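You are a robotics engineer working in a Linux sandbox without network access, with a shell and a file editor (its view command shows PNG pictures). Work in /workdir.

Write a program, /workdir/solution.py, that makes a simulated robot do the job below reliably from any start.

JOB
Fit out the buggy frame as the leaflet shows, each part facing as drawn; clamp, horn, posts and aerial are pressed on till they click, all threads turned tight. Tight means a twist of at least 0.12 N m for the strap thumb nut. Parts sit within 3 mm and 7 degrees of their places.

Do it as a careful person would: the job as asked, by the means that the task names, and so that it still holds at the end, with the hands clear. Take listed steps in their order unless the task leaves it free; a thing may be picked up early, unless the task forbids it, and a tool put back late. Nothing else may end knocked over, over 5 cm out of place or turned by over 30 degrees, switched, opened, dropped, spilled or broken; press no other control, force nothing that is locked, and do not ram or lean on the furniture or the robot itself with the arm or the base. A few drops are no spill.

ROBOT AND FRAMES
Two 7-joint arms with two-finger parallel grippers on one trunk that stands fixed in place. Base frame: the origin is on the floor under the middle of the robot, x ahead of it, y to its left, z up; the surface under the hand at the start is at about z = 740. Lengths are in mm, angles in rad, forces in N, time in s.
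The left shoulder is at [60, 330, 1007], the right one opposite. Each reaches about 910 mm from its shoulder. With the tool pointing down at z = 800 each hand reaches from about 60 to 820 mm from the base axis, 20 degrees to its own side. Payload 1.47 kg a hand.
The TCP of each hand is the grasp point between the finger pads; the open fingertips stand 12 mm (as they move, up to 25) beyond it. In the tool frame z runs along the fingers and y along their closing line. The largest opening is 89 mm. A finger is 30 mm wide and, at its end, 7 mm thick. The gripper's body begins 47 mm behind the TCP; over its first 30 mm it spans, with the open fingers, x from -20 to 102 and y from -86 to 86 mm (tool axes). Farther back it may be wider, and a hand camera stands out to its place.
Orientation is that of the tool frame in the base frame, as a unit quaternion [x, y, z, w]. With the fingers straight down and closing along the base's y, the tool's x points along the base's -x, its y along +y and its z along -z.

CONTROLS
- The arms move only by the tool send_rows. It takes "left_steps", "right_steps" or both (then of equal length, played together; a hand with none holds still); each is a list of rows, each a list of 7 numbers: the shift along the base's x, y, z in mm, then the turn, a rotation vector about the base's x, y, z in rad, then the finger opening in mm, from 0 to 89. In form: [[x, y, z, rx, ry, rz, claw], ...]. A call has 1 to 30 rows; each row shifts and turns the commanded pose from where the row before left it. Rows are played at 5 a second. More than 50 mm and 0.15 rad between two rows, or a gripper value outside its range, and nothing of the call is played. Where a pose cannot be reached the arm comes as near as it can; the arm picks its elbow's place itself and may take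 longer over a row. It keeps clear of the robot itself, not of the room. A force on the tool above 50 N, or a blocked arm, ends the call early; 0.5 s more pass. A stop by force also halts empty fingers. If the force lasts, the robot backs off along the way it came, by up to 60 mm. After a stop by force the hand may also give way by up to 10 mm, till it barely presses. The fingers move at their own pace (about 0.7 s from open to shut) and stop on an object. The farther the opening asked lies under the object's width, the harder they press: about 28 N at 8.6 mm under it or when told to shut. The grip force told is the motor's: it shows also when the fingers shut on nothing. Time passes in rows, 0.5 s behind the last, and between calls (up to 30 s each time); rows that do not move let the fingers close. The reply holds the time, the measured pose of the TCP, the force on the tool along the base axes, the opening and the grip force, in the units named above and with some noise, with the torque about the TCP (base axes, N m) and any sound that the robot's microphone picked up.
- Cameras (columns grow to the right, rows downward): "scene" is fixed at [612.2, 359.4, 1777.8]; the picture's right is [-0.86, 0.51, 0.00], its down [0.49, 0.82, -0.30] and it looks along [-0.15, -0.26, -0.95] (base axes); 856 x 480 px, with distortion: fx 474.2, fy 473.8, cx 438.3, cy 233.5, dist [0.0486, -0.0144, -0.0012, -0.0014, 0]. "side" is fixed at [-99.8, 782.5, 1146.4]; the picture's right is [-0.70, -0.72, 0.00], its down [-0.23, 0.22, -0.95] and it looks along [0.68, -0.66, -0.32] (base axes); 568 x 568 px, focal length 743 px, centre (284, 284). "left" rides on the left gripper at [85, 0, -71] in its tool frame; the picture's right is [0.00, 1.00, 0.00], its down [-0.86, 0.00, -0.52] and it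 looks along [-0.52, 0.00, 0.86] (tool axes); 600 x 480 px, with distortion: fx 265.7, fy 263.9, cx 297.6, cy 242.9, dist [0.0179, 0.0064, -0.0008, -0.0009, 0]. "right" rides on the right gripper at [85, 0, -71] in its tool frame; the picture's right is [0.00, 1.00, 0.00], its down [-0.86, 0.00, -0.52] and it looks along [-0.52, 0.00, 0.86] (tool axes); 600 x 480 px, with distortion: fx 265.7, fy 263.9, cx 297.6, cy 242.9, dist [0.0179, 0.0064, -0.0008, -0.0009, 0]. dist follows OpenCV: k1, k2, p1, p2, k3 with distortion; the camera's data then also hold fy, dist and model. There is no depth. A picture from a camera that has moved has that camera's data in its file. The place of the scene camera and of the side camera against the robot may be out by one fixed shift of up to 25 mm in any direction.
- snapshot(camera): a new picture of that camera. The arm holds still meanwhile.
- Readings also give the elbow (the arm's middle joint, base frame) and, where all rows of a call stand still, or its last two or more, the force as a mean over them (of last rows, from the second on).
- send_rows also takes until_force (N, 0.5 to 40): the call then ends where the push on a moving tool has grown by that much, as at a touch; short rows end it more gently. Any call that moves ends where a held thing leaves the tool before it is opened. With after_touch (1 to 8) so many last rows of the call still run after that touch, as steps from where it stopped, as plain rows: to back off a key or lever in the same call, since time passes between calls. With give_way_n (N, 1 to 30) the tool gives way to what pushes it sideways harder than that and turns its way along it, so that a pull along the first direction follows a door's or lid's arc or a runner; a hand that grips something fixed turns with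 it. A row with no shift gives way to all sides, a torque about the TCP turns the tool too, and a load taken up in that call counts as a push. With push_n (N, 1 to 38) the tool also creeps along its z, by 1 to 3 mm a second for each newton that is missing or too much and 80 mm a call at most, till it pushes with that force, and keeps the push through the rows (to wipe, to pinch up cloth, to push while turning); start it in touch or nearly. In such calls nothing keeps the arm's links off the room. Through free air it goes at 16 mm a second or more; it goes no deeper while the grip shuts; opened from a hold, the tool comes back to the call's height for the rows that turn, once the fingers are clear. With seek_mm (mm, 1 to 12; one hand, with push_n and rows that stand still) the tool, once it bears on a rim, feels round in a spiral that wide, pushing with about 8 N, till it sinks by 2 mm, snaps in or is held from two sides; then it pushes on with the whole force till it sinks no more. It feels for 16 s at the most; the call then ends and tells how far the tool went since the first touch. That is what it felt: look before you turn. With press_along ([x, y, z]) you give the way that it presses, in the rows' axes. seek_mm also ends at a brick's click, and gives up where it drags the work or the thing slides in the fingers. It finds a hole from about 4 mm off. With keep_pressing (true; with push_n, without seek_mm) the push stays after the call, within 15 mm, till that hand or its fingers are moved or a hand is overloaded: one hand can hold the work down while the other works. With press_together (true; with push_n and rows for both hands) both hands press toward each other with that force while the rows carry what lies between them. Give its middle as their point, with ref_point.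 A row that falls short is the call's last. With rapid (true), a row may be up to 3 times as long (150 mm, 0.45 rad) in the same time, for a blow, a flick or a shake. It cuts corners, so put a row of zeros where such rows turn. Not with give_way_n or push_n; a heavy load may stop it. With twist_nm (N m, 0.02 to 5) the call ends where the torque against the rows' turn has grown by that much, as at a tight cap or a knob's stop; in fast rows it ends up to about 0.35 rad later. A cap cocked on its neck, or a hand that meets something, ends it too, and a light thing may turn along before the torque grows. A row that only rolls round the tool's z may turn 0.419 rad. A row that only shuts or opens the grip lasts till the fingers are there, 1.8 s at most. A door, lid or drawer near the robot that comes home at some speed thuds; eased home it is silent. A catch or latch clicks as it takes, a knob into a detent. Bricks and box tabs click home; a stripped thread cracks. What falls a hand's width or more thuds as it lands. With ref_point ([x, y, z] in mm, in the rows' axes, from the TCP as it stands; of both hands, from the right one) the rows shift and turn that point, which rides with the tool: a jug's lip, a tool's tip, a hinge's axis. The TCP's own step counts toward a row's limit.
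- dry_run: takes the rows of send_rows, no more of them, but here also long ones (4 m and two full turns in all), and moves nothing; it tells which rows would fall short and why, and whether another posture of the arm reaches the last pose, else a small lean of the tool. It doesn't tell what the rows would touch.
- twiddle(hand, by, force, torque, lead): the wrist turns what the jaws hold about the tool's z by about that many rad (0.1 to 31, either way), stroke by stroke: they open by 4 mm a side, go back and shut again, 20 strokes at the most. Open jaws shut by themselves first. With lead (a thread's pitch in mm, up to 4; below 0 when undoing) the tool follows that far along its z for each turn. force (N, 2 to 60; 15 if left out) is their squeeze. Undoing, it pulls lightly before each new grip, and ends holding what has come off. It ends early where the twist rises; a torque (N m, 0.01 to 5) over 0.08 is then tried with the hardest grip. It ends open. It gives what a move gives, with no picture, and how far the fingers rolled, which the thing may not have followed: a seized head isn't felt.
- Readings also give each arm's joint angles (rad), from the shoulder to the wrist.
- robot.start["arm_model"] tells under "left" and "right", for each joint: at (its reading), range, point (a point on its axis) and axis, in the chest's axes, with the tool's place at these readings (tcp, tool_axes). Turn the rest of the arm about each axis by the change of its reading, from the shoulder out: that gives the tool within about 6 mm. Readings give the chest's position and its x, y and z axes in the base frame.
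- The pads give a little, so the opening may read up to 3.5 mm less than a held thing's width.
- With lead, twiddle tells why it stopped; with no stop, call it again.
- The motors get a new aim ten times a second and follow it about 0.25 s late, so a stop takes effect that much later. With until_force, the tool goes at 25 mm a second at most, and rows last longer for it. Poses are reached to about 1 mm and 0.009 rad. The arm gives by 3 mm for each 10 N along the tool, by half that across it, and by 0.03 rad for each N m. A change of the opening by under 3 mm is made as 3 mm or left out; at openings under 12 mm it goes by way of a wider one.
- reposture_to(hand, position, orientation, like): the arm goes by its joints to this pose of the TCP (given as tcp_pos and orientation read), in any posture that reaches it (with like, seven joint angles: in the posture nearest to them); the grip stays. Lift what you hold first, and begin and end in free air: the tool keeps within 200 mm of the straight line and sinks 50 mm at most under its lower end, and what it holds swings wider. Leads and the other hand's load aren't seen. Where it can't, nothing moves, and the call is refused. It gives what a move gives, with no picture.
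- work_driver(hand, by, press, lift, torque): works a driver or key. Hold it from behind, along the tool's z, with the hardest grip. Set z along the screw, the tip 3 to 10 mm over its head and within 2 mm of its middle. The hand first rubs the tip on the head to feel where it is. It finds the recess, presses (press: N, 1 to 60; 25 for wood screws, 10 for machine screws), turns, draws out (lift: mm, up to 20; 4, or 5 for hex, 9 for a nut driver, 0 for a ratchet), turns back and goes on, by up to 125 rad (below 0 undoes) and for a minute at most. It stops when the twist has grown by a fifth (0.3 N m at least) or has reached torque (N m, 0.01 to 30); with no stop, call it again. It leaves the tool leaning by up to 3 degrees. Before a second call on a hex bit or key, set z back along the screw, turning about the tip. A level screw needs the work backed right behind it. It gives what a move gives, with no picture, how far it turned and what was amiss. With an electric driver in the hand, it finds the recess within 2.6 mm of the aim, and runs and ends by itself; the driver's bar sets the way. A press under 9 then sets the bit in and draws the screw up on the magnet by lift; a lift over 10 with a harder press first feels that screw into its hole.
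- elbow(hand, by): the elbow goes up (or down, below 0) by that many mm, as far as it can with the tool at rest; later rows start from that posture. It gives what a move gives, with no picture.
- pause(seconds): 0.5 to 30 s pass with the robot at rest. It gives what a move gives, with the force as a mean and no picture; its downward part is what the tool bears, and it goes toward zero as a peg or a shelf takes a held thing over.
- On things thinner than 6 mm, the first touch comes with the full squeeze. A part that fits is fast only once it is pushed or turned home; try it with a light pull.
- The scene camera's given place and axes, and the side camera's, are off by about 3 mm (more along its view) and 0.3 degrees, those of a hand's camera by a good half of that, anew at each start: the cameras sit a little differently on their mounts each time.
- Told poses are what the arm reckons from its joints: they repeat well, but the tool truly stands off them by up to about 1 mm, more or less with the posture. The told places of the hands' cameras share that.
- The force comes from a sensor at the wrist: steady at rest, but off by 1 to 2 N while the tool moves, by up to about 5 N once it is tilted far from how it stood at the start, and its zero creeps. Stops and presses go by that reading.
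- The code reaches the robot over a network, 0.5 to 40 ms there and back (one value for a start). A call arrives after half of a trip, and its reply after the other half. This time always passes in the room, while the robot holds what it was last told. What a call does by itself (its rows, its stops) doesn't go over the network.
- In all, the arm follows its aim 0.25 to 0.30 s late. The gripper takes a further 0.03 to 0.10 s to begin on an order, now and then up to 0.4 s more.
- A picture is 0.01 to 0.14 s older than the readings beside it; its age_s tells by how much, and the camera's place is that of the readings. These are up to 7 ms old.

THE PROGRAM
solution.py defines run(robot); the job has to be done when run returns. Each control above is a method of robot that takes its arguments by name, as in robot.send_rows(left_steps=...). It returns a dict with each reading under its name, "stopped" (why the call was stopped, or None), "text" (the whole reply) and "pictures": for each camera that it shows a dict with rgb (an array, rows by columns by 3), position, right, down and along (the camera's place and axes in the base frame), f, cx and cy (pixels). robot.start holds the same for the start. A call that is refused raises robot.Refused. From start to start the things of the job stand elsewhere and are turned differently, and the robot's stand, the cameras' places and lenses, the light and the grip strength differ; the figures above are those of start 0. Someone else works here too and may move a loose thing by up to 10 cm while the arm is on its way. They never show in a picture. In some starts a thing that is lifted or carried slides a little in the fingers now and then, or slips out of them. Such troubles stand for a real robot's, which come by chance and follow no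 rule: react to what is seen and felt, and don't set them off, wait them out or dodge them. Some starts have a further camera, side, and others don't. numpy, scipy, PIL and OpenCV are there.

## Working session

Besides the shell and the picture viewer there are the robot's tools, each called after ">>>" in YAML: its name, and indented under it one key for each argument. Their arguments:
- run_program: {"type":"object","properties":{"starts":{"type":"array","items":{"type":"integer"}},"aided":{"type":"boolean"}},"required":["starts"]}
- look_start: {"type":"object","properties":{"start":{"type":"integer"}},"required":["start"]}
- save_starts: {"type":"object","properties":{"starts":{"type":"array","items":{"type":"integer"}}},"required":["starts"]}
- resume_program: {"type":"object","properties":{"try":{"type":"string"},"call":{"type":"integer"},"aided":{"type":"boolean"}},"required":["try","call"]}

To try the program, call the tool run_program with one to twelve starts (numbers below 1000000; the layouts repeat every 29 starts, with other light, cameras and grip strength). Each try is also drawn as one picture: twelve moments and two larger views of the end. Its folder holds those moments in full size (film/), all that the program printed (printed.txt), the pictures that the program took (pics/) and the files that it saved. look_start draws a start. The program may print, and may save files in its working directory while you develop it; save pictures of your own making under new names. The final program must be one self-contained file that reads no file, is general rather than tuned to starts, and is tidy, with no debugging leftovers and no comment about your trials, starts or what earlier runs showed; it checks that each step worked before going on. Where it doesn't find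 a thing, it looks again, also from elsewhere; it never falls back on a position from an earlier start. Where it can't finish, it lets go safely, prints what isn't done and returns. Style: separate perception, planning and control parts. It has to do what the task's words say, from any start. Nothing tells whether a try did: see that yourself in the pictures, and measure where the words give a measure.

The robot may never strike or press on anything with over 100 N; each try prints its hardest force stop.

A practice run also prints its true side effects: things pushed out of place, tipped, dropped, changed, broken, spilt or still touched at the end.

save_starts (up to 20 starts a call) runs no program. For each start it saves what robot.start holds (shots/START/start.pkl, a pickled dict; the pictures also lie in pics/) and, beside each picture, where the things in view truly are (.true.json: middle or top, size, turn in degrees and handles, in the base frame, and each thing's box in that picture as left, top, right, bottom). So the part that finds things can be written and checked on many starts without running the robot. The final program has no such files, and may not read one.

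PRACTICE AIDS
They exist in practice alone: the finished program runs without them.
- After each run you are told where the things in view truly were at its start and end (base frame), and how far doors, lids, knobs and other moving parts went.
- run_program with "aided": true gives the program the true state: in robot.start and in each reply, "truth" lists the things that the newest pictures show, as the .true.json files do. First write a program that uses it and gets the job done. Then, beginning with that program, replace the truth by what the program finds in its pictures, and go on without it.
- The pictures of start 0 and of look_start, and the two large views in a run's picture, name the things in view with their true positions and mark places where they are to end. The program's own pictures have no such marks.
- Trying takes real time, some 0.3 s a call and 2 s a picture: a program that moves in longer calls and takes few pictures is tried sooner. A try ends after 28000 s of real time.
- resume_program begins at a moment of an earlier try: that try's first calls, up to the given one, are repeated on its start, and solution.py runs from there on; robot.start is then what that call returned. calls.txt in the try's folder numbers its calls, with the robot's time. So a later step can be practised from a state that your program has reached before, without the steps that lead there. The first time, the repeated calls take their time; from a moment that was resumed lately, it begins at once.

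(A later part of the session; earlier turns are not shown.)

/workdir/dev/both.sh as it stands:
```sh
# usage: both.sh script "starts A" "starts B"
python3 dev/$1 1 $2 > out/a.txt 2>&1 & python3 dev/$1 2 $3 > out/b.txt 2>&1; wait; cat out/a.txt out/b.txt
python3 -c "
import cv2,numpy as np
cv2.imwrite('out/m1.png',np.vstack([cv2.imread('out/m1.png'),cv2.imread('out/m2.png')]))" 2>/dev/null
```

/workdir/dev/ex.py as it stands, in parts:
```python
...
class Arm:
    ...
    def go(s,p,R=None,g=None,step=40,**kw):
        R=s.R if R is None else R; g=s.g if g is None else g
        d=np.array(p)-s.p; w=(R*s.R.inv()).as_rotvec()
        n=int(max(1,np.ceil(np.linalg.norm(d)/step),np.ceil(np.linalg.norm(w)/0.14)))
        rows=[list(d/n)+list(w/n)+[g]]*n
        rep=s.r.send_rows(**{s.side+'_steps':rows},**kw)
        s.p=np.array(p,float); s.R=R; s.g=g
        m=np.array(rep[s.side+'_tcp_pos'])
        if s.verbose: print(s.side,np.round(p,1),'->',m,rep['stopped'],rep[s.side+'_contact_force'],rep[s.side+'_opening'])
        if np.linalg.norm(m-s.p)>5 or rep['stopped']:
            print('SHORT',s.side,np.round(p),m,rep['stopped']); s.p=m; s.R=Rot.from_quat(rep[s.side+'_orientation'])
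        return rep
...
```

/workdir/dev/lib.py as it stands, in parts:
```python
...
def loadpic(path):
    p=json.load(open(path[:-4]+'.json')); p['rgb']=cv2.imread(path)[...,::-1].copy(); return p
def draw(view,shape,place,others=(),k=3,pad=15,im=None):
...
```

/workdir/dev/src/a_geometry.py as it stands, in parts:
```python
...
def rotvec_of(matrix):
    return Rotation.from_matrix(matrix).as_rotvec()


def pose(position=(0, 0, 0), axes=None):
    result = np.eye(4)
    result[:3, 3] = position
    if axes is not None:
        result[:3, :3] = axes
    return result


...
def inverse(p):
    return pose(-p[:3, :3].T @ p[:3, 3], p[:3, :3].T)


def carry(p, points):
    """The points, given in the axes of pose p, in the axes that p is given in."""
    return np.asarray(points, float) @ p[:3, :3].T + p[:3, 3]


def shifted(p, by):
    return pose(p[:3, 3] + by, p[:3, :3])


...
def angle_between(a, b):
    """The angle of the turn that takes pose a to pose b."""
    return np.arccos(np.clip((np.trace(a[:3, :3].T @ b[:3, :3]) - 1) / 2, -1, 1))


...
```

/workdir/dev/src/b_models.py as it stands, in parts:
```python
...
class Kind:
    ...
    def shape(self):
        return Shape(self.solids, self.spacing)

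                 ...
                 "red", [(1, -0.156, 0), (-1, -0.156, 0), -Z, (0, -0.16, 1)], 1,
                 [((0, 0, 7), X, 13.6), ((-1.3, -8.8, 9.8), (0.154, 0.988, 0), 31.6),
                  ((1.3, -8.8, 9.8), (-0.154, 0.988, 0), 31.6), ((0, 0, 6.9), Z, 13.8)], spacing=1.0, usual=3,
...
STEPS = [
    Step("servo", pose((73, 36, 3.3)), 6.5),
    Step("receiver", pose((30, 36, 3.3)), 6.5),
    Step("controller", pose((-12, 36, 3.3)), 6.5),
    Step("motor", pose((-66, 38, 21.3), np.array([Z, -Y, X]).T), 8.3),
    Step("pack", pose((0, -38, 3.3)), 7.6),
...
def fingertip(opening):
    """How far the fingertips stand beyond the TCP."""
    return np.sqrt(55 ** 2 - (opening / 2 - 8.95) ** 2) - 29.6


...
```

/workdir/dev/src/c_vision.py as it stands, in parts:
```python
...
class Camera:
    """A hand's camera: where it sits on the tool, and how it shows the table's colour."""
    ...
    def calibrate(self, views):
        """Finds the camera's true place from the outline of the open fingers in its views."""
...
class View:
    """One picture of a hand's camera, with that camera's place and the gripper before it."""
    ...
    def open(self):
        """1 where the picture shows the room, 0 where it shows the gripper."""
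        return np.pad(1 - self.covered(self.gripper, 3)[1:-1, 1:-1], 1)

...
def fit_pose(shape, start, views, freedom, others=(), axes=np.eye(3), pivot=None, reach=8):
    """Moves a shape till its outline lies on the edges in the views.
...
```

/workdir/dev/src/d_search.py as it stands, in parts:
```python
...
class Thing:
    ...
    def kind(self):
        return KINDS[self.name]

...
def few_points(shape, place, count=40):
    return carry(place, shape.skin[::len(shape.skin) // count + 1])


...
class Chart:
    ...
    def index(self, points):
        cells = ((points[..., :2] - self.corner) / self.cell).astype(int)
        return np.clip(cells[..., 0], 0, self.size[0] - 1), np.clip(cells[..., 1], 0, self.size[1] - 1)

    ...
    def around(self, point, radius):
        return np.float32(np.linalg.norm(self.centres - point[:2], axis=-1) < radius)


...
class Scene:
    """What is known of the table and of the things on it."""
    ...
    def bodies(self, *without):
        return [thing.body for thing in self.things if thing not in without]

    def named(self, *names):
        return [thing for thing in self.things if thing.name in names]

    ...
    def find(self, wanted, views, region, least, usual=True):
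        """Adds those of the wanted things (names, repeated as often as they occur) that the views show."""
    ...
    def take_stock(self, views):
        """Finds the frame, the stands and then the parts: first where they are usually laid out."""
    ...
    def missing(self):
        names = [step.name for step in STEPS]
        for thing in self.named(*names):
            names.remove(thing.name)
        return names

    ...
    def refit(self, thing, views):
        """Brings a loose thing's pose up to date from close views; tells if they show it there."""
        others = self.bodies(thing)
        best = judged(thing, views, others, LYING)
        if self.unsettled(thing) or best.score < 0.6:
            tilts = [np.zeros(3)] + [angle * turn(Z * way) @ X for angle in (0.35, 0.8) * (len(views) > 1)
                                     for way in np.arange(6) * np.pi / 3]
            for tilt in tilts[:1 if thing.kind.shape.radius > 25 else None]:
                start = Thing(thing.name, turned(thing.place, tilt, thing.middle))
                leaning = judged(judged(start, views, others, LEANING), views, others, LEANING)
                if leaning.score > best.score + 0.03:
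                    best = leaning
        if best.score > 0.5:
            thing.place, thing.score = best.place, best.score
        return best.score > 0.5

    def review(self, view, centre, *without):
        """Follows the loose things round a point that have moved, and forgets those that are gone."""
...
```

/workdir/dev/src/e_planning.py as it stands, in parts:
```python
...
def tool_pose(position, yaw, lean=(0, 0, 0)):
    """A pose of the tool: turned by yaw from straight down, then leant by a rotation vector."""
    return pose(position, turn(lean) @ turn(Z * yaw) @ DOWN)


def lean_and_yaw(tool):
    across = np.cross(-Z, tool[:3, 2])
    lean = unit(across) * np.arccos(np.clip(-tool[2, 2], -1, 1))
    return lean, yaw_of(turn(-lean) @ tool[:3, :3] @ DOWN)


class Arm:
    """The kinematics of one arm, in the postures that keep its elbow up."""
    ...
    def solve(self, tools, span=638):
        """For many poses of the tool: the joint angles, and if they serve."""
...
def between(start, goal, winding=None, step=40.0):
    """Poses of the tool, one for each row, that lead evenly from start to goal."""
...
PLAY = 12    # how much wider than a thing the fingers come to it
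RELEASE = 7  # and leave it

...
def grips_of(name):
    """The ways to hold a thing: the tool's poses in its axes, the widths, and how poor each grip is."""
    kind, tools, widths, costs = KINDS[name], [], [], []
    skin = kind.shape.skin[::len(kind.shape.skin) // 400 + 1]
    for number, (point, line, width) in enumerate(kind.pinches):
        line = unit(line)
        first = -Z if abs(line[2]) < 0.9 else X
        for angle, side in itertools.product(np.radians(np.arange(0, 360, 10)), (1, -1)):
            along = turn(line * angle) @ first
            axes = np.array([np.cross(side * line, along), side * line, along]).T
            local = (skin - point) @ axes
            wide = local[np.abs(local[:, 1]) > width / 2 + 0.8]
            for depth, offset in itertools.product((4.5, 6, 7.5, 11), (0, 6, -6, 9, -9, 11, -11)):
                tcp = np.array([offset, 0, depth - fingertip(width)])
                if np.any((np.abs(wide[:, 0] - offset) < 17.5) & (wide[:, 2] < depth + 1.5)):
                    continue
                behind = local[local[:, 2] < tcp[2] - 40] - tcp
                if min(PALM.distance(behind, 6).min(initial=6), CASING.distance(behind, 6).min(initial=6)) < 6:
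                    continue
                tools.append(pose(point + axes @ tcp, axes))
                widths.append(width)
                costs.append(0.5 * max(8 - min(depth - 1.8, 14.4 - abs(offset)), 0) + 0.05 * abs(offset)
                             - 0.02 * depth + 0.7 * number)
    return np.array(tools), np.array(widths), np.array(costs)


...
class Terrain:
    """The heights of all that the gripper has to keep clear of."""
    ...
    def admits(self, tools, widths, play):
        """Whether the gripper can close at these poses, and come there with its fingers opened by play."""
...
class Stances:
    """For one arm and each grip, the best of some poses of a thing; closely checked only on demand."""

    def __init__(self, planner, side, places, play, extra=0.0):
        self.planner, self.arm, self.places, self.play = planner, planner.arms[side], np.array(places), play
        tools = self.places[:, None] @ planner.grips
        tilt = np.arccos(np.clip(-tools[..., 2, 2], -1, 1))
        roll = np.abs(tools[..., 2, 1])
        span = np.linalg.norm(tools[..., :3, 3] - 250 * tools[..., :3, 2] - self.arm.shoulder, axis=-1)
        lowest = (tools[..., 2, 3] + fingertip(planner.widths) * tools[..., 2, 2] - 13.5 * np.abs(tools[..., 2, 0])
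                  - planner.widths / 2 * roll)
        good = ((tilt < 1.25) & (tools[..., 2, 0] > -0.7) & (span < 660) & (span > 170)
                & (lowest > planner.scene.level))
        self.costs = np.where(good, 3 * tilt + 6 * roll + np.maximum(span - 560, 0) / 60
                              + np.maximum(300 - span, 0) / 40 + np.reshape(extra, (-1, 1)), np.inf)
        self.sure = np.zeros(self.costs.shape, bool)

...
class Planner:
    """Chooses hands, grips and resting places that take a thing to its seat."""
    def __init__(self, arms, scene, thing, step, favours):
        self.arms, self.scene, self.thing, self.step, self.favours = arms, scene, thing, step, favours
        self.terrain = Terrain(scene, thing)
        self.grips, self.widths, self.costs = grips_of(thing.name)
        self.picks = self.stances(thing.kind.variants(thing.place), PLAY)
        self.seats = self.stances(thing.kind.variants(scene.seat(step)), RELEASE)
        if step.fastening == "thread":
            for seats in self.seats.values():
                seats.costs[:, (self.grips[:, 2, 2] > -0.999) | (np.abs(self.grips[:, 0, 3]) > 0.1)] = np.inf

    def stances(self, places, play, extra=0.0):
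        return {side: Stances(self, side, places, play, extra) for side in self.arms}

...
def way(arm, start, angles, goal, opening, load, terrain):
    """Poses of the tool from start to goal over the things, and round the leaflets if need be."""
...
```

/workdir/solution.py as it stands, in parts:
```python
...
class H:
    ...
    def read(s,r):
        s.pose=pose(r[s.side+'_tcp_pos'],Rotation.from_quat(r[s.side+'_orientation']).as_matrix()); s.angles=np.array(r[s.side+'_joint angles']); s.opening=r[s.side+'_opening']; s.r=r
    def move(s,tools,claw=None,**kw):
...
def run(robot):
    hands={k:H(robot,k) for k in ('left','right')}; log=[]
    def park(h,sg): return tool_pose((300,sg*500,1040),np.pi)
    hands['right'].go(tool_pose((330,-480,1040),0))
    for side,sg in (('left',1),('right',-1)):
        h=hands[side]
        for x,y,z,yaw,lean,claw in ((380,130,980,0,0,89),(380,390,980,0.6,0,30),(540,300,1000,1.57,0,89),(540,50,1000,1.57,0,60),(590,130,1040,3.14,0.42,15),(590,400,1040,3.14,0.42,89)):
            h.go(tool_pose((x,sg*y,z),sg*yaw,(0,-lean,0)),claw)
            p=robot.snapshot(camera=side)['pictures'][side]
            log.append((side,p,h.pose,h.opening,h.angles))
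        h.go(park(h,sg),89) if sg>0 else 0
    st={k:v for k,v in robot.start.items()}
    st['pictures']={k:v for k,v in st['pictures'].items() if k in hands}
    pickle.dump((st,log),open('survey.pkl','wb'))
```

```bash
cd /workdir; python3 - <<'E'
p='dev/src/e_planning.py'; s=open(p).read()
s=s.replace('(span < 660)','(span < 730)').replace('np.maximum(span - 560, 0) / 60','np.maximum(span - 640, 0) / 60')
s=s.replace('RELEASE = 7 ','RELEASE = 4 ').replace('+ 0.7 * number)','+ number)')
s=s.replace('def __init__(self, planner, side, places, play, extra=0.0):','def __init__(self, planner, side, places, play, extra=0.0, stiff=3):')
s=s.replace('3 * tilt + 6 * roll','stiff * (tilt + 2 * roll)')
s=s.replace('''def stances(self, places, play, extra=0.0):
        return {side: Stances(self, side, places, play, extra) for side in self.arms}''','''def stances(self, *details):
        return {side: Stances(self, side, *details) for side in self.arms}''')
s=s.replace('scene.seat(step)), RELEASE)','scene.seat(step)), RELEASE, 0, 5)')
open(p,'w').write(s)
p='dev/src/b_models.py'; s=open(p).read()
s=s.replace('[((0, 0, 7), X, 13.6)','[((0, 0, 10), X, 13.6)')
open(p,'w').write(s)
E
cat > dev/src/f_control.py <<'E'


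# ======================================================================================
# Control
# ======================================================================================

class Mishap(Exception):
    """A move or a check went wrong; the step can be tried anew."""


class Hand:
    """One arm with its gripper and camera."""

    def __init__(self, robot, side):
        self.robot, self.side = robot, side
        self.out = 1 if side == "left" else -1
        self.arm = Arm(robot.start, side)
        self.read(robot.start)
        self.camera = Camera(robot.start["pictures"][side], self.tool)
        self.claw = 89.0
        self.thing = self.hold = None  # what it holds, and that thing's pose in the tool's axes
        self.parked = False

    def read(self, reply):
        self.reply = reply
        orientation = Rotation.from_quat(reply[self.side + "_orientation"])
        self.tool = pose(reply[self.side + "_tcp_pos"], orientation.as_matrix())
        self.angles = np.array(reply[self.side + "_joint angles"])
        self.opening = reply[self.side + "_opening"]
        return reply["stopped"]

    def play(self, tools, claw=None, **options):
        """Goes through poses of the tool, one for each row; tells why it stopped early, if it did."""
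        self.claw = self.claw if claw is None else float(np.clip(claw, 0, 89))
        self.parked = False
        rows = [[*(b[:3, 3] - a[:3, 3]), *rotvec_of(b[:3, :3] @ a[:3, :3].T), self.claw]
                for a, b in zip([self.tool] + tools, tools)]
        for first in range(0, len(rows), 30):
            stopped = self.read(self.robot.send_rows(**{self.side + "_steps": rows[first:first + 30]}, **options))
            if stopped:
                return stopped
        return None

    def follow(self, tools, claw=None):
        """Goes through poses in free air and comes to rest at the last one."""
        stopped = self.play(tools + tools[-1:], claw)
        if stopped:
            raise Mishap(f"the {self.side} hand was stopped: {stopped}")
        if np.linalg.norm(self.tool[:3, 3] - tools[-1][:3, 3]) > 6 or angle_between(self.tool, tools[-1]) > 0.06:
            raise Mishap(f"the {self.side} hand fell short")

    def go(self, goal, claw=None, step=30):
        self.follow(between(self.tool, goal, step=step) or [goal], claw)

    def feel(self, goal, force, step):
        """Goes to a pose till it touches; tells whether it did."""
        return bool(self.play(between(self.tool, goal, step=step) or [goal], until_force=force))

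    def grip(self, claw):
        self.play([self.tool] * 2, claw)

    def look(self):
        picture = self.robot.snapshot(camera=self.side)["pictures"][self.side]
        return View(picture, self.camera, self.opening)

    def raise_elbow(self):
        if abs(self.angles[2]) > 0.5:
            self.read(self.robot.elbow(hand=self.side, by=150))

    @property
    def held(self):
        return self.tool @ self.hold


class Job:
    """Fits the parts one after the other."""

    # Where the left hand looks from at first: place, yaw and lean. The right one mirrors it.
    SURVEY = [((340, 130, 980), 0, 0), ((340, 390, 980), 0.6, 0), ((540, 300, 1000), 1.57, 0),
              ((540, 50, 1000), 1.57, 0), ((590, 130, 1040), 3.14, 0.42), ((590, 400, 1040), 3.14, 0.42)]

    def __init__(self, robot):
        self.robot = robot
        self.hands = {side: Hand(robot, side) for side in ("left", "right")}
        self.arms = {side: hand.arm for side, hand in self.hands.items()}
        self.scene, self.done = None, []

    # ---- getting about

    def travel(self, hand, goal, claw=None):
        for other in self.hands.values():
            if other is not hand:
                self.park(other)
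        self.move(hand, goal, claw)

    def move(self, hand, goal, claw=None):
        hand.raise_elbow()
        if self.scene is None:
            winding = hand.arm.winding(hand.tool, hand.angles, goal, hand.arm.solve(goal[None])[0][0])
            return hand.follow(between(hand.tool, goal, winding) or [goal], claw)
        load = few_points(hand.thing.kind.shape, hand.hold, 150) if hand.thing else None
        opening = hand.opening if claw is None else max(claw, hand.opening)
        hand.follow(way(hand.arm, hand.tool, hand.angles, goal, opening, load,
                        Terrain(self.scene, hand.thing)) or [goal], claw)

    def park(self, hand):
        if not hand.parked:
            yaw = hand.out * np.clip(hand.out * lean_and_yaw(hand.tool)[1], 0.5, 3.0)
            self.move(hand, tool_pose((330, 490 * hand.out, 1000), yaw))
            hand.parked = True

    # ---- looking

    def survey(self):
        views = []
        for hand in self.hands.values():
            own = []
            for (x, y, z), yaw, lean in self.SURVEY:
                self.travel(hand, tool_pose((x, y * hand.out, z), yaw * hand.out, -lean * Y), 89)
                own.append(hand.look())
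            hand.camera.calibrate(own)
            views += own
        self.scene = Scene(views, 740.0)
        self.scene.take_stock(views)
        if not self.scene.named("frame"):
            raise Mishap("the frame is not found")

    def check_frame(self, hand, view, near):
        """Brings the frame's pose, and that of all parts on it, up to date from a close view."""
        scene = self.scene
        frame = scene.named("frame")[0]
        others = view.gripper + scene.bodies(frame, hand.thing) + [(hand.thing.kind.shape, hand.held)] * bool(hand.thing) \
            if hand.thing else view.gripper + scene.bodies(frame)
        fit = fit_pose(frame.kind.shape, frame.place, [view], (3, 3, 1, 0.004, 0.004, 0.02), [others],
                       pivot=carry(inverse(frame.place), near), reach=14)
        self.note("frame", fit, frame.place, near)
        if fit.share < 0.4:
            raise Mishap("the frame is not where it was")
        change = fit.place @ inverse(frame.place)
        for thing in scene.things:
            if thing.seated or thing is frame:
                thing.place = change @ thing.place

    def note(self, name, fit, before, near):
        change = fit.place @ inverse(before)
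        print(f"    {name} {fit.share:.2f}/{fit.count}", (carry(change, near) - near).round(1),
              np.degrees(rotvec_of(change[:3, :3])).round(1))

    def check_hold(self, hand, view):
        """Measures how the held thing lies in the fingers."""
        thing = hand.thing
        fit = fit_pose(thing.kind.shape, hand.held, [view], (2, 0.4, 1.2, 0.015, 0.08, 0.02),
                       [view.gripper + self.scene.bodies(thing)], hand.tool[:3, :3],
                       carry(inverse(hand.hold), fingertip(hand.opening) * Z - 6 * Z), reach=12)
        self.note("hold", Fit(inverse(hand.tool) @ fit.place, fit.share, fit.count), hand.hold, 20 * Z)
        if fit.share > 0.4:
            hand.hold = inverse(hand.tool) @ fit.place

    # ---- picking up and putting down

    def plan(self, thing, step):
        favours = {side: 0.5 * hand.parked for side, hand in self.hands.items()}
        leg = Planner(self.arms, self.scene, thing, step, favours).plan()
        if leg is None:
            raise Mishap(f"there is no way to take the {thing.name} to its seat")
        return leg

    def approach(self, thing, step):
        """Brings a hand over the thing and measures where that lies; gives the leg to go with it."""
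        leg = self.plan(thing, step)
        for _ in range(4):
            hand = self.hands[leg.side]
            self.travel(hand, leg.source @ leg.grip @ pose(-60 * Z), min(leg.width + 30, 89))
            views = [hand.look()]
            self.scene.review(views[0], thing.middle, thing)
            before = thing.place
            if not self.scene.refit(thing, views):
                self.scene.things.remove(thing)
                self.scene.find([thing.name], views, ROUGH.around(thing.middle, 130), 0.55, usual=False)
                raise Mishap(f"the {thing.name} is not where it was")
            self.note("lying", Fit(thing.place, thing.score), before, thing.middle)
            leg = self.plan(thing, step)
            hover = leg.source @ leg.grip @ pose(-60 * Z)
            if (leg.side == hand.side and np.linalg.norm(hover[:3, 3] - hand.tool[:3, 3]) < 25
                    and angle_between(hover, hand.tool) < 0.4):
                return leg
        raise Mishap(f"no grip on the {thing.name} holds good")

    def pick(self, thing, leg):
        hand = self.hands[leg.side]
        goal = leg.source @ leg.grip
        hand.go(goal @ pose(-45 * Z), leg.width + PLAY)
        if hand.feel(goal, 4, 4):
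            if np.linalg.norm(hand.tool[:3, 3] - goal[:3, 3]) > 3:
                hand.go(hand.tool @ pose(-50 * Z))
                raise Mishap(f"the fingers met something over the {thing.name}")
            hand.go(shifted(hand.tool, 0.8 * Z))
        hand.grip(0)
        print("    grip", leg.width, hand.opening)
        if not leg.width - 4.5 < hand.opening < leg.width + 2:
            hand.grip(leg.width + PLAY)
            hand.go(hand.tool @ pose(-50 * Z))
            raise Mishap(f"the fingers missed the {thing.name}")
        off = carry(inverse(hand.tool), goal[:3, 3]) * (1, 0, 1)
        hand.thing, hand.hold = thing, pose(off) @ inverse(leg.grip)
        hand.follow(between(hand.tool, shifted(hand.tool, 16 * Z), step=6) + [shifted(hand.tool, 45 * Z)])
        self.check_hold(hand, hand.look())

    def let_go(self, hand, width):
        """Opens as far as there is room, and backs off along the fingers."""
        thing, hand.thing = hand.thing, None
        thing.place = hand.held
        terrain = Terrain(self.scene, thing)
        play = next((play for play in (PLAY, 8) if terrain.admits(hand.tool[None], np.array([width]), play)), RELEASE)
        hand.grip(width + play)
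        hand.follow([hand.tool @ pose(-back * Z) for back in (5, 15, 35, 60)])

    def put(self, hand, leg):
        thing = hand.thing
        self.travel(hand, shifted(leg.target, 30 * Z) @ inverse(hand.hold))
        self.check_hold(hand, hand.look())
        goal = leg.target @ inverse(hand.hold)
        hand.go(shifted(goal, 6 * Z))
        hand.feel(shifted(goal, -2 * Z), 3, 1)
        self.let_go(hand, leg.width)
        view = hand.look()
        self.scene.things.remove(thing)
        self.scene.find([thing.name], [view], ROUGH.around(thing.middle, 50), 0.55, usual=False)

    # ---- seating

    def aim(self, hand, step, target, height):
        """Measures frame and held thing in one view; gives the tool's pose that seats the thing."""
        view = hand.look()
        variant = inverse(self.scene.seat(step)) @ target
        self.check_frame(hand, view, target[:3, 3])
        self.check_hold(hand, view)
        return self.scene.seat(step) @ variant

    def seat(self, hand, leg, step):
        thing, target = hand.thing, leg.target
        self.travel(hand, shifted(target, (step.entry + 20) * Z) @ inverse(hand.hold))
        target = self.aim(hand, step, target, 0)
        for _ in range(2):
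            hand.go(shifted(target, (step.entry + 4) * Z) @ inverse(hand.hold))
            target = self.aim(hand, step, target, 0)
            goal = target @ inverse(hand.hold)
            miss = np.linalg.norm((hand.held[:3, 3] - target[:3, 3])[:2])
            if miss < 0.5:
                break
        hand.go(shifted(goal, (step.entry + 3) * Z))
        touched = hand.feel(shifted(goal, -3 * Z), 4, 1.5)
        print("    down", touched, (hand.held[:3, 3] - target[:3, 3]).round(1), hand.reply[hand.side + "_contact_force"])
        if step.fastening == "click":
            hand.play([hand.tool] * 8, push_n=38, press_along=[0, 0, -1])
            print("    pressed", (hand.held[:3, 3] - target[:3, 3]).round(1), hand.reply["text"])
        if step.fastening == "thread":
            for _ in range(4):
                hand.read(self.robot.twiddle(hand=hand.side, by=31, force=15, torque=0.2, lead=1.0))
                print("    twiddled", (hand.held[:3, 3] - target[:3, 3]).round(1), hand.reply["text"], list(hand.reply))
                if hand.reply["stopped"]:
                    break
        self.let_go(hand, leg.width)
        thing.seated = True
        view = hand.look()
        self.check_frame(hand, view, target[:3, 3])
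        fit = fit_pose(thing.kind.shape, self.scene.seat(step), [view], (1.5, 1.5, 1.5, 0.03, 0.03, 0.05),
                       [view.gripper + self.scene.bodies(thing)])
        self.note("seated", fit, self.scene.seat(step), target[:3, 3])
        thing.place = fit.place

    def fit(self, step):
        for _ in range(8):
            loose = [thing for thing in self.scene.named(step.name) if not thing.seated]
            if not loose:
                raise Mishap(f"the {step.name} is not found")
            thing = min(loose, key=lambda thing: np.linalg.norm(thing.middle - self.scene.seat(step)[:3, 3]))
            try:
                leg = self.approach(thing, step)
                hand = self.hands[leg.side]
                print(f"{step.name}: {leg.side} w{leg.width} last {leg.last} t={hand.reply['clock']}",
                      [round(np.degrees(np.arccos(-(p @ leg.grip)[2, 2] * 0.99999))) for p in (leg.source, leg.target)])
                self.pick(thing, leg)
                if leg.last:
                    return self.seat(hand, leg, step)
                self.put(hand, leg)
            except Mishap as mishap:
                print(f"{step.name}: {mishap}")
                if any(hand.thing for hand in self.hands.values()):
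                    raise


def run(robot):
    job = Job(robot)
    job.survey()
    print("missing", job.scene.missing())
    for step in STEPS:
        job.fit(step)
    for hand in job.hands.values():
        job.park(hand)
E
cat > dev/build.sh <<'E'
cd /workdir; cat dev/src/*.py > solution.py; [ -n "$1" ] && cat dev/$1 >> solution.py; python3 -c "import ast;ast.parse(open('/workdir/solution.py').read())"; wc -l solution.py
E
export OMP_NUM_THREADS=1 OPENBLAS_NUM_THREADS=1; timeout 500 bash dev/both.sh t_plan.py "0 3 4 6" "7 22 24 28"; bash dev/build.sh
```

```text
0 5 horn l32:0/67(10)l14:0/0(1) 1s | clamp l60:40/50(9) 0s | nut r22:10/10(4)l22:0/0(1) 0s
3 5 horn r32:0/0(4)l32:60/30(12) 1s | clamp l60:40/50(9) 0s | nut r22:10/10(4)l22:0/0(1) 1s | nut l22:0/0(3)l22:0/0(1) 1s
4 3 horn r32:0/67(11)r14:0/0(1) 0s | clamp l60:30/60(7)l60:0/0(-0) 0s | nut r22:10/10(4)l22:0/0(1) 0s
6 2 motor MISSING | horn r32:0/67(10)r14:0/0(2) 0s | clamp l60:20/70(7)l60:0/0(-0) 0s
7 5 horn NONE 1s | clamp l60:60/30(9) 0s | tall stay r5:0/0(1)l5:0/0(-0) 0s
22 3 servo r20:40/40(6) 0s | horn r32:60/30(11) 0s | clamp l60:60/30(8) 0s | nut NONE 0s
24 10 receiver l30:20/20(6) 1s | motor l36:30/30(4)l36:0/0(2) 1s | horn r32:60/30(12) 0s | clamp l60:60/30(9) 0s | buffer l41:0/0(1)l41:0/0(1)l41:0/0(1)l41:0/0(1) 6s | nut NONE 0s
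Traceback (most recent call last):
  File "/workdir/dev/t_plan.py", line 17, in <module>
    l=Planner(arms,sc,th,step,dict.fromkeys(arms,0)).plan()
      ~~~~~~~^^^^^^^^^^^^^^^^^^^^^^^^^^^^^^^^^^^^^^^
  File "/workdir/dev/src/e_planning.py", line 219, in __init__
    self.seats = self.stances(thing.kind.variants(scene.seat(step)), RELEASE, 0, 5)
                                                  ~~~~~~~~~~^^^^^^
  File "/workdir/dev/src/d_search.py", line 199, in seat
    servo = self.named("servo")[0].place
            ~~~~~~~~~~~~~~~~~~~^^^
IndexError: list index out of range
1635 solution.py
```

>>> run_program:
  starts: [0]
  aided: true

```text
start 0: the program crashed; ended at 182 s after 95 calls; force stops 0; side effects: none; picture: runs/013_start0/film.png
truly, at the start (base frame, mm): buggy motor middle [557.0, 420.0, 758.0], turned 94.0 degrees; speed controller middle [462.0, 416.0, 751.0], turned 44.0 degrees; receiver middle [356.0, 371.0, 749.0], turned -46.0 degrees; steering servo middle [397.0, -137.0, 762.0], turned -110.0 degrees; drive pack middle [393.0, 224.0, 751.0], turned 168.0 degrees; pack strap middle [453.0, 13.0, 749.0], turned -92.0 degrees; front buffer middle [470.0, 301.0, 749.0], turned -86.0 degrees; buffer brace middle [355.0, 111.0, 748.0], turned 163.0 degrees; short red damper stay middle [636.0, -145.0, 767.0], turned -87.0 degrees; tall blue damper stay middle [639.0, -201.0, 774.0], turned -87.0 degrees; motor clamp middle [740.0, 376.0, 748.0], turned 102.0 degrees; strap thumb nut middle [361.0, 15.0, 746.0], turned 72.0 degrees; body post middle [524.0, -149.0, 778.0], turned -87.0 degrees; strap thumb nut middle [771.0, -178.0, 746.0], turned -18.0 degrees; body post middle [527.0, -209.0, 778.0], turned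 -87.0 degrees; servo horn middle [397.0, -30.0, 746.0], turned 104.0 degrees
truly, at the end (base frame, mm): buggy motor middle [557.0, 420.0, 758.0], turned 94.0 degrees; speed controller middle [616.0, 118.0, 755.0], turned 90.0 degrees; receiver middle [616.0, 75.0, 753.0], turned 90.0 degrees; steering servo middle [616.0, 32.0, 766.0], turned -90.0 degrees; drive pack middle [393.0, 224.0, 751.0], turned 168.0 degrees; pack strap middle [453.0, 13.0, 749.0], turned -92.0 degrees; front buffer middle [470.0, 301.0, 749.0], turned -86.0 degrees; buffer brace middle [355.0, 111.0, 748.0], turned 163.0 degrees; short red damper stay middle [636.0, -145.0, 767.0], turned -87.0 degrees; tall blue damper stay middle [639.0, -201.0, 774.0], turned -87.0 degrees; motor clamp middle [740.0, 376.0, 748.0], turned 102.0 degrees; strap thumb nut middle [361.0, 15.0, 746.0], turned 72.0 degrees; body post middle [524.0, -149.0, 778.0], turned -87.0 degrees; strap thumb nut middle [771.0, -178.0, 746.0], turned -18.0 degrees; body post middle [527.0, -209.0, 778.0], turned -87.0 degrees; servo horn middle [397.0, -30.0, 746.0], turned 104.0 degrees
missing []
    lying 0.61/0 [ 0.6  1.7 -0.1] [-0.  -0.  -0.1]
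servo: right w20 last True t=90.7 [0, 0]
    grip 20 20.0
    hold 0.75/126 [-0.4 -0.3 -0.1] [-0.3  0.8 -0.8]
    frame 0.78/382 [1.  1.6 0.3] [ 0. -0. -0.]
    hold 0.65/97 [ 0.3 -0.3 -0.5] [ 0.1 -0.3 -0.2]
    frame 0.75/339 [ 0.1 -0.1 -0. ] [ 0. -0.  0.]
    hold 0.59/113 [ 0.3 -0.2  0.2] [0.1 0.8 0.2]
    frame 0.76/338 [-0.  -0.1  0.1] [-0.1  0.  -0. ]
    hold 0.57/112 [ 0.2 -0.1 -0.1] [0.  0.1 0.2]
    down True [0.3 0.3 0.8] [-0.1, 0.3, 0.3]
    frame 0.74/527 [ 0.2  0.3 -0.3] [0.  0.  0.1]
    seated 0.69/74 [-0.1 -0.5 -0.2] [-1.8  0.3  0.6]
    lying 0.82/0 [ 0.2 -0.3 -0.1] [-0.  -0.  -0.9]
receiver: left w30 last True t=122.8 [0, 0]
    grip 30 30.0
    hold 0.81/153 [-1.4  1.2  1.4] [-0.2 -0.9 -0.2]
    frame 0.75/499 [-1.2 -2.1 -0. ] [-0.1  0.1  0. ]
    hold 0.54/122 [ 1.5 -0.   0.9] [ 0.   1.6 -0.1]
    frame 0.71/475 [-0.1  0.2  0.4] [ 0.1 -0.1 -0.1]
    hold 0.49/115 [-0.3 -0.  -0.2] [-0.   0.2  0. ]
    frame 0.69/445 [-0.2 -0.  -0. ] [0.1 0.1 0. ]
    hold 0.48/129 [ 0.5 -0.7 -0.4] [-0.2 -1.7 -0.1]
    down True [-0.2  1.1  3.4] [-0.4, 0.4, 0.0]
    frame 0.77/624 [ 0.1 -0.  -0. ] [-0.  -0.1 -0. ]
    seated 0.97/149 [-0.3 -0.2 -0.3] [-1.1 -0.   0.2]
    lying 0.72/0 [-1.1  0.8 -0.1] [0.  0.  0.8]
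    lying 0.67/0 [ 1.6 -0.7 -0.1] [0.  0.  0.2]
controller: left w32 last True t=157.1 [0, 0]
    grip 32 31.8
    hold 0.72/316 [-0.8  1.7  0.8] [0.2 0.9 0.3]
    frame 0.57/558 [ 1.9  1.3 -0.1] [-0.2 -0.  -0. ]
    hold 0.80/305 [-1.   0.5  0.2] [-0.4 -0.3 -0.3]
    frame 0.54/527 [-0.1 -0.3 -0.6] [-0.1 -0.   0. ]
    hold 0.77/305 [-0.3 -0.   0.6] [ 0.1 -0.4 -0.1]
    frame 0.56/505 [-0.   0.   0.5] [-0. -0.  0.]
    hold 0.78/305 [ 0.2  0.  -0.3] [ 0.1  0.3 -0. ]
    down True [ 0.4 -0.5 -1.2] [-0.5, -0.4, 0.6]
    frame 0.67/676 [-0.   0.  -0.2] [ 0.1  0.1 -0. ]
    seated 0.85/255 [ 0.2 -0.6 -1.4] [ 0.4  0.3 -0.3]
motor: the motor is not where it was
Traceback (most recent call last):
  File "solution.py", line 1633, in run
    job.fit(step)
    ~~~~~~~^^^^^^
  File "solution.py", line 1611, in fit
    raise Mishap(f"the {step.name} is not found")
<run_path>.Mishap: the motor is not found
```

```bash
cd /workdir; cat > dev/hook.py <<'E'


# ---- dev hook (not part of the final program)
import pickle as _pk, traceback as _tb, time as _time
np.set_printoptions(suppress=True)
_looks=[]; _job=[]
_init=Job.__init__
def _jinit(self,robot): _init(self,robot); _job.append(self)
Job.__init__=_jinit
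def _state(hand):
    sc=_job[0].scene
    return dict(things=[(t.name,t.place.copy(),t.score,t.seated) for t in sc.things] if sc else [],
                held=sc.things.index(hand.thing) if hand.thing else None,hold=None if hand.hold is None else hand.hold.copy())
_look=Hand.look
def _hlook(self):
    cam=copy.copy(self.camera)
    v=_look(self)
    _looks.append(dict(side=self.side,told=cam.told,mount=cam.mount,table=cam.table,window=cam.window,opening=self.opening,tool=self.tool,angles=self.angles,before=_state(self),truth=self.reply.get('truth')))
    print(f'#{len(_looks)-1}',end=' ') if len(_looks)>12 else 0
    return v
Hand.look=_hlook
_play=Hand.play
def _hplay(self,*a,**k):
    if _looks and 'after' not in _looks[-1]: _looks[-1]['after']=_state(_job[0].hands[_looks[-1]['side']])
    return _play(self,*a,**k)
Hand.play=_hplay
_run=run
def run(robot):
    try: _run(robot)
    except Exception: print(_tb.format_exc()[-900:])
    finally:
        if _looks and 'after' not in _looks[-1]: _looks[-1]['after']=_state(_job[0].hands[_looks[-1]['side']])
        sc=_job[0].scene
        _pk.dump((_looks,{k:v for k,v in sc.__dict__.items() if k!='things'} if sc else None,{k:v for k,v in robot.start.items() if k!='pictures'}),open('looks.pkl','wb'))
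E
cat >> dev/lib.py <<'E'
class Run:
    def __init__(s,name):
        s.dir=glob.glob(f'/workdir/runs/{name}*')[0]; s.looks,s.scene_dict,s.start=pickle.load(open(s.dir+'/looks.pkl','rb'))
        s.files=[f for f in sorted(glob.glob(s.dir+'/pics/*.png'),key=lambda f:int(os.path.basename(f).split('_')[0])) if not os.path.basename(f).startswith('000') and ('left' in f or 'right' in f)]
        s.files=s.files[len(s.files)-len(s.looks):]
    def view(s,n):
        l=s.looks[n]; cam=Camera.__new__(Camera); cam.__dict__.update({k:l[k] for k in ('told','mount','table','window')})
        return View(loadpic(s.files[n]),cam,l['opening'])
    def scene(s,n,when='before'):
        l=s.looks[n]; d=l.get(when) or s.looks[n+1]['before']; sc=Scene.__new__(Scene); sc.__dict__.update(s.scene_dict); sc.things=[Thing(*t) for t in d['things']]
        held=None
        if d['held'] is not None: held=sc.things[d['held']]; held.place=l['tool']@d['hold']
        return sc,held
def tile(ims,cols,size=330):
    out=[]
    for im in ims:
        k=size/max(im.shape[:2]); im=cv2.resize(im,None,fx=k,fy=k) if abs(k-1)>0.02 else im
        t=np.zeros((size,size,3),np.uint8); t[:im.shape[0],:im.shape[1]]=im[:size,:size]; out.append(t)
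    while len(out)%cols: out.append(out[0]*0)
    return np.vstack([np.hstack(out[i:i+cols]) for i in range(0,len(out),cols)])
E
cat > dev/show.py <<'E'
"""show.py RUN n[:name] ...  name: thing name, 'held' or 'raw'; draws the state after the look"""
from lib import *
r=Run(sys.argv[1]); ims=[]; size=int(os.environ.get('SIZE',330))
for a in sys.argv[2:]:
    n,_,name=a.partition(':'); n=int(n); v=r.view(n); sc,held=r.scene(n,os.environ.get('WHEN','after'))
    if name=='raw': im=np.clip(255*(np.clip(v.rgb[...,::-1],0,255)/255)**0.8,0,255).astype(np.uint8)
    else:
        th=held if name in ('','held') else min(sc.named(name.replace('_',' ')),key=lambda t:np.linalg.norm(t.middle-v.tool[:3,3]))
        im=draw(v,*th.body,v.gripper+sc.bodies(th),k=size,pad=20)
    cv2.putText(im,a,(2,12),0,0.45,(255,255,0),1); ims.append(im)
cv2.imwrite('/workdir/out/m1.png',tile(ims,min(len(ims),int(os.environ.get('COLS',4))),size))
E
python3 - <<'E'
p='/workdir/dev/src/d_search.py'; s=open(p).read()
s=s.replace('''        if best.score > 0.5:
            thing.place, thing.score = best.place, best.score
        return best.score > 0.5''','''        if best.score > 0.35:
            thing.place, thing.score = best.place, best.score
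        return best.score > 0.35''')
open(p,'w').write(s)
E
bash dev/build.sh hook.py; tail -32 runs/013_start0/calls.txt | cut -c1-150 | head -20
```

```text
1669 solution.py
64 138.7 s snapshot
65 139.8 s send_rows
66 139.8 s snapshot
67 141.0 s send_rows
68 142.9 s send_rows
69 144.3 s send_rows
70 145.8 s send_rows
71 145.9 s snapshot
72 147.1 s elbow
73 150.2 s send_rows
74 150.2 s snapshot
75 151.4 s elbow
76 157.1 s send_rows
77 157.1 s snapshot
78 158.4 s send_rows
79 161.3 s send_rows
80 162.5 s send_rows
81 164.1 s send_rows
82 164.1 s snapshot
83 167.2 s send_rows
```

>>> run_program:
  starts: [0]
  aided: true

```text
start 0: the program ran to its end; ended at 131 s after 57 calls; force stops 0; side effects: none; picture: runs/014_start0/film.png
truly, at the start (base frame, mm): buggy motor middle [557.0, 420.0, 758.0], turned 94.0 degrees; speed controller middle [462.0, 416.0, 751.0], turned 44.0 degrees; receiver middle [356.0, 371.0, 749.0], turned -46.0 degrees; steering servo middle [397.0, -137.0, 762.0], turned -110.0 degrees; drive pack middle [393.0, 224.0, 751.0], turned 168.0 degrees; pack strap middle [453.0, 13.0, 749.0], turned -92.0 degrees; front buffer middle [470.0, 301.0, 749.0], turned -86.0 degrees; buffer brace middle [355.0, 111.0, 748.0], turned 163.0 degrees; short red damper stay middle [636.0, -145.0, 767.0], turned -87.0 degrees; tall blue damper stay middle [639.0, -201.0, 774.0], turned -87.0 degrees; motor clamp middle [740.0, 376.0, 748.0], turned 102.0 degrees; strap thumb nut middle [361.0, 15.0, 746.0], turned 72.0 degrees; body post middle [524.0, -149.0, 778.0], turned -87.0 degrees; strap thumb nut middle [771.0, -178.0, 746.0], turned -18.0 degrees; body post middle [527.0, -209.0, 778.0], turned -87.0 degrees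; servo horn middle [397.0, -30.0, 746.0], turned 104.0 degrees
truly, at the end (base frame, mm): buggy motor middle [557.0, 420.0, 758.0], turned 94.0 degrees; speed controller middle [462.0, 416.0, 751.0], turned 44.0 degrees; receiver middle [367.0, 288.0, 749.0], turned -42.0 degrees; steering servo middle [616.0, 33.0, 766.0], turned -90.0 degrees; drive pack middle [393.0, 224.0, 751.0], turned 168.0 degrees; pack strap middle [453.0, 13.0, 749.0], turned -92.0 degrees; front buffer middle [470.0, 301.0, 749.0], turned -86.0 degrees; buffer brace middle [355.0, 111.0, 748.0], turned 163.0 degrees; short red damper stay middle [636.0, -145.0, 767.0], turned -87.0 degrees; tall blue damper stay middle [639.0, -201.0, 774.0], turned -87.0 degrees; motor clamp middle [740.0, 376.0, 748.0], turned 102.0 degrees; strap thumb nut middle [361.0, 15.0, 746.0], turned 72.0 degrees; body post middle [524.0, -149.0, 778.0], turned -87.0 degrees; strap thumb nut middle [771.0, -178.0, 746.0], turned -18.0 degrees; body post middle [527.0, -209.0, 778.0], turned -87.0 degrees; servo horn middle [397.0, -30.0, 746.0], turned 104.0 degrees
missing []
#12     lying 0.66/0 [-1.   0.8 -0.1] [ 0.  -0.   0.3]
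servo: right w20 last True t=94.2 [0, 0]
    grip 20 20.0
#13     hold 0.70/124 [-0.3 -0.1  0.1] [ 0.3  0.3 -0.6]
#14     frame 0.60/811 [-2.1  1.5 -0.1] [-0.  0. -0.]
    hold 0.67/110 [ 0.  -0.1  0.4] [0.4 0.  0.2]
#15     frame 0.61/785 [-0.1 -0.   0.2] [0. 0. 0.]
    hold 0.59/104 [ 0.   0.  -0.5] [-0.3  0.3  0.2]
    down True [0.3 0.5 0.7] [0.1, 0.2, 0.0]
#16     frame 0.64/881 [ 0.4  0.2 -0.3] [-0.  0.  0.]
    seated 0.85/62 [ 0.1 -0.2 -0.2] [ 0.3 -0.   0. ]
#17     lying 0.82/0 [ 0.6 -0.2 -0.1] [-0.  -0.  -1.7]
receiver: left w30 last True t=121.2 [0, 0]
    grip 30 0.0
receiver: the fingers missed the receiver
#18 receiver: the receiver is not where it was
Traceback (most recent call last):
  File "solution.py", line 1664, in run
    try: _run(robot)
         ~~~~^^^^^^^
  File "solution.py", line 1633, in run
    job.fit(step)
    ~~~~~~~^^^^^^
  File "solution.py", line 1611, in fit
    raise Mishap(f"the {step.name} is not found")
<run_path>.Mishap: the receiver is not found
```

```bash
cd /workdir; python3 - <<'E'
import sys; sys.path.insert(0,'dev')
from lib import *
r=Run('014')
for i,l in enumerate(r.looks): print(i,l['side'][0],l['angles'].round(2),l['tool'][:3,3].round(0))
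E
grep -c elbow runs/014_start0/calls.txt; python3 dev/show.py 014 12:servo 13 15 15:frame 16:servo 17:receiver 18:raw 16:raw
```

```text
0 l [ 1.01 -0.46 -0.34  2.42 -0.16  1.17 -2.37] [340. 130. 980.]
1 l [ 0.53 -0.81 -0.59  2.56 -0.43  1.33 -2.34] [340. 390. 980.]
2 l [ 0.16  0.01 -0.1   1.93  0.    1.19 -1.5 ] [ 540.  300. 1000.]
3 l [ 0.42  0.28  0.13  1.6  -0.04  1.27 -1.02] [539.  50. 999.]
4 l [ 0.43  0.02 -0.02  1.95 -0.23  0.8   0.55] [ 590.  130. 1041.]
5 l [ 0.19 -0.11 -0.33  2.1   0.03  0.73 -0.16] [ 590.  401. 1040.]
6 r [ 0.93 -0.46 -0.27  2.42 -0.13  1.17 -2.4 ] [ 339. -130.  980.]
7 r [ 0.47 -0.79 -0.55  2.57 -0.39  1.31 -2.37] [ 339. -391.  980.]
8 r [-0.12  0.02  0.18  1.92 -0.01  1.2  -1.5 ] [ 540. -299. 1000.]
9 r [ 0.2   0.29  0.39  1.61 -0.11  1.26 -0.97] [539. -50. 999.]
10 r [ 0.19  0.01  0.22  1.95 -0.22  0.79  0.53] [ 590. -131. 1040.]
11 r [-0.03 -0.11 -0.12  2.1   0.07  0.74 -0.19] [ 590. -401. 1040.]
12 r [ 0.34 -0.05  0.18  2.52  0.01  0.67 -0.7 ] [ 397. -137.  836.]
13 r [ 0.34 -0.01  0.18  2.53 -0.    0.62 -0.7 ] [ 397. -137.  820.]
14 r [ 0.44  0.86  0.2   1.25 -0.18  1.04 -0.89] [618.  31. 806.]
15 r [ 0.45  0.87  0.19  1.28 -0.19  1.   -0.88] [615.  33. 789.]
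16 r [ 0.45  0.81  0.21  1.24 -0.18  1.11 -0.89] [616.  33. 840.]
17 l [-0.26 -0.35  0.13  2.82  0.07  0.67  2.17] [355. 371. 833.]
18 l [-0.26 -0.34  0.14  2.82  0.08  0.67  2.14] [357. 370. 833.]
3
```

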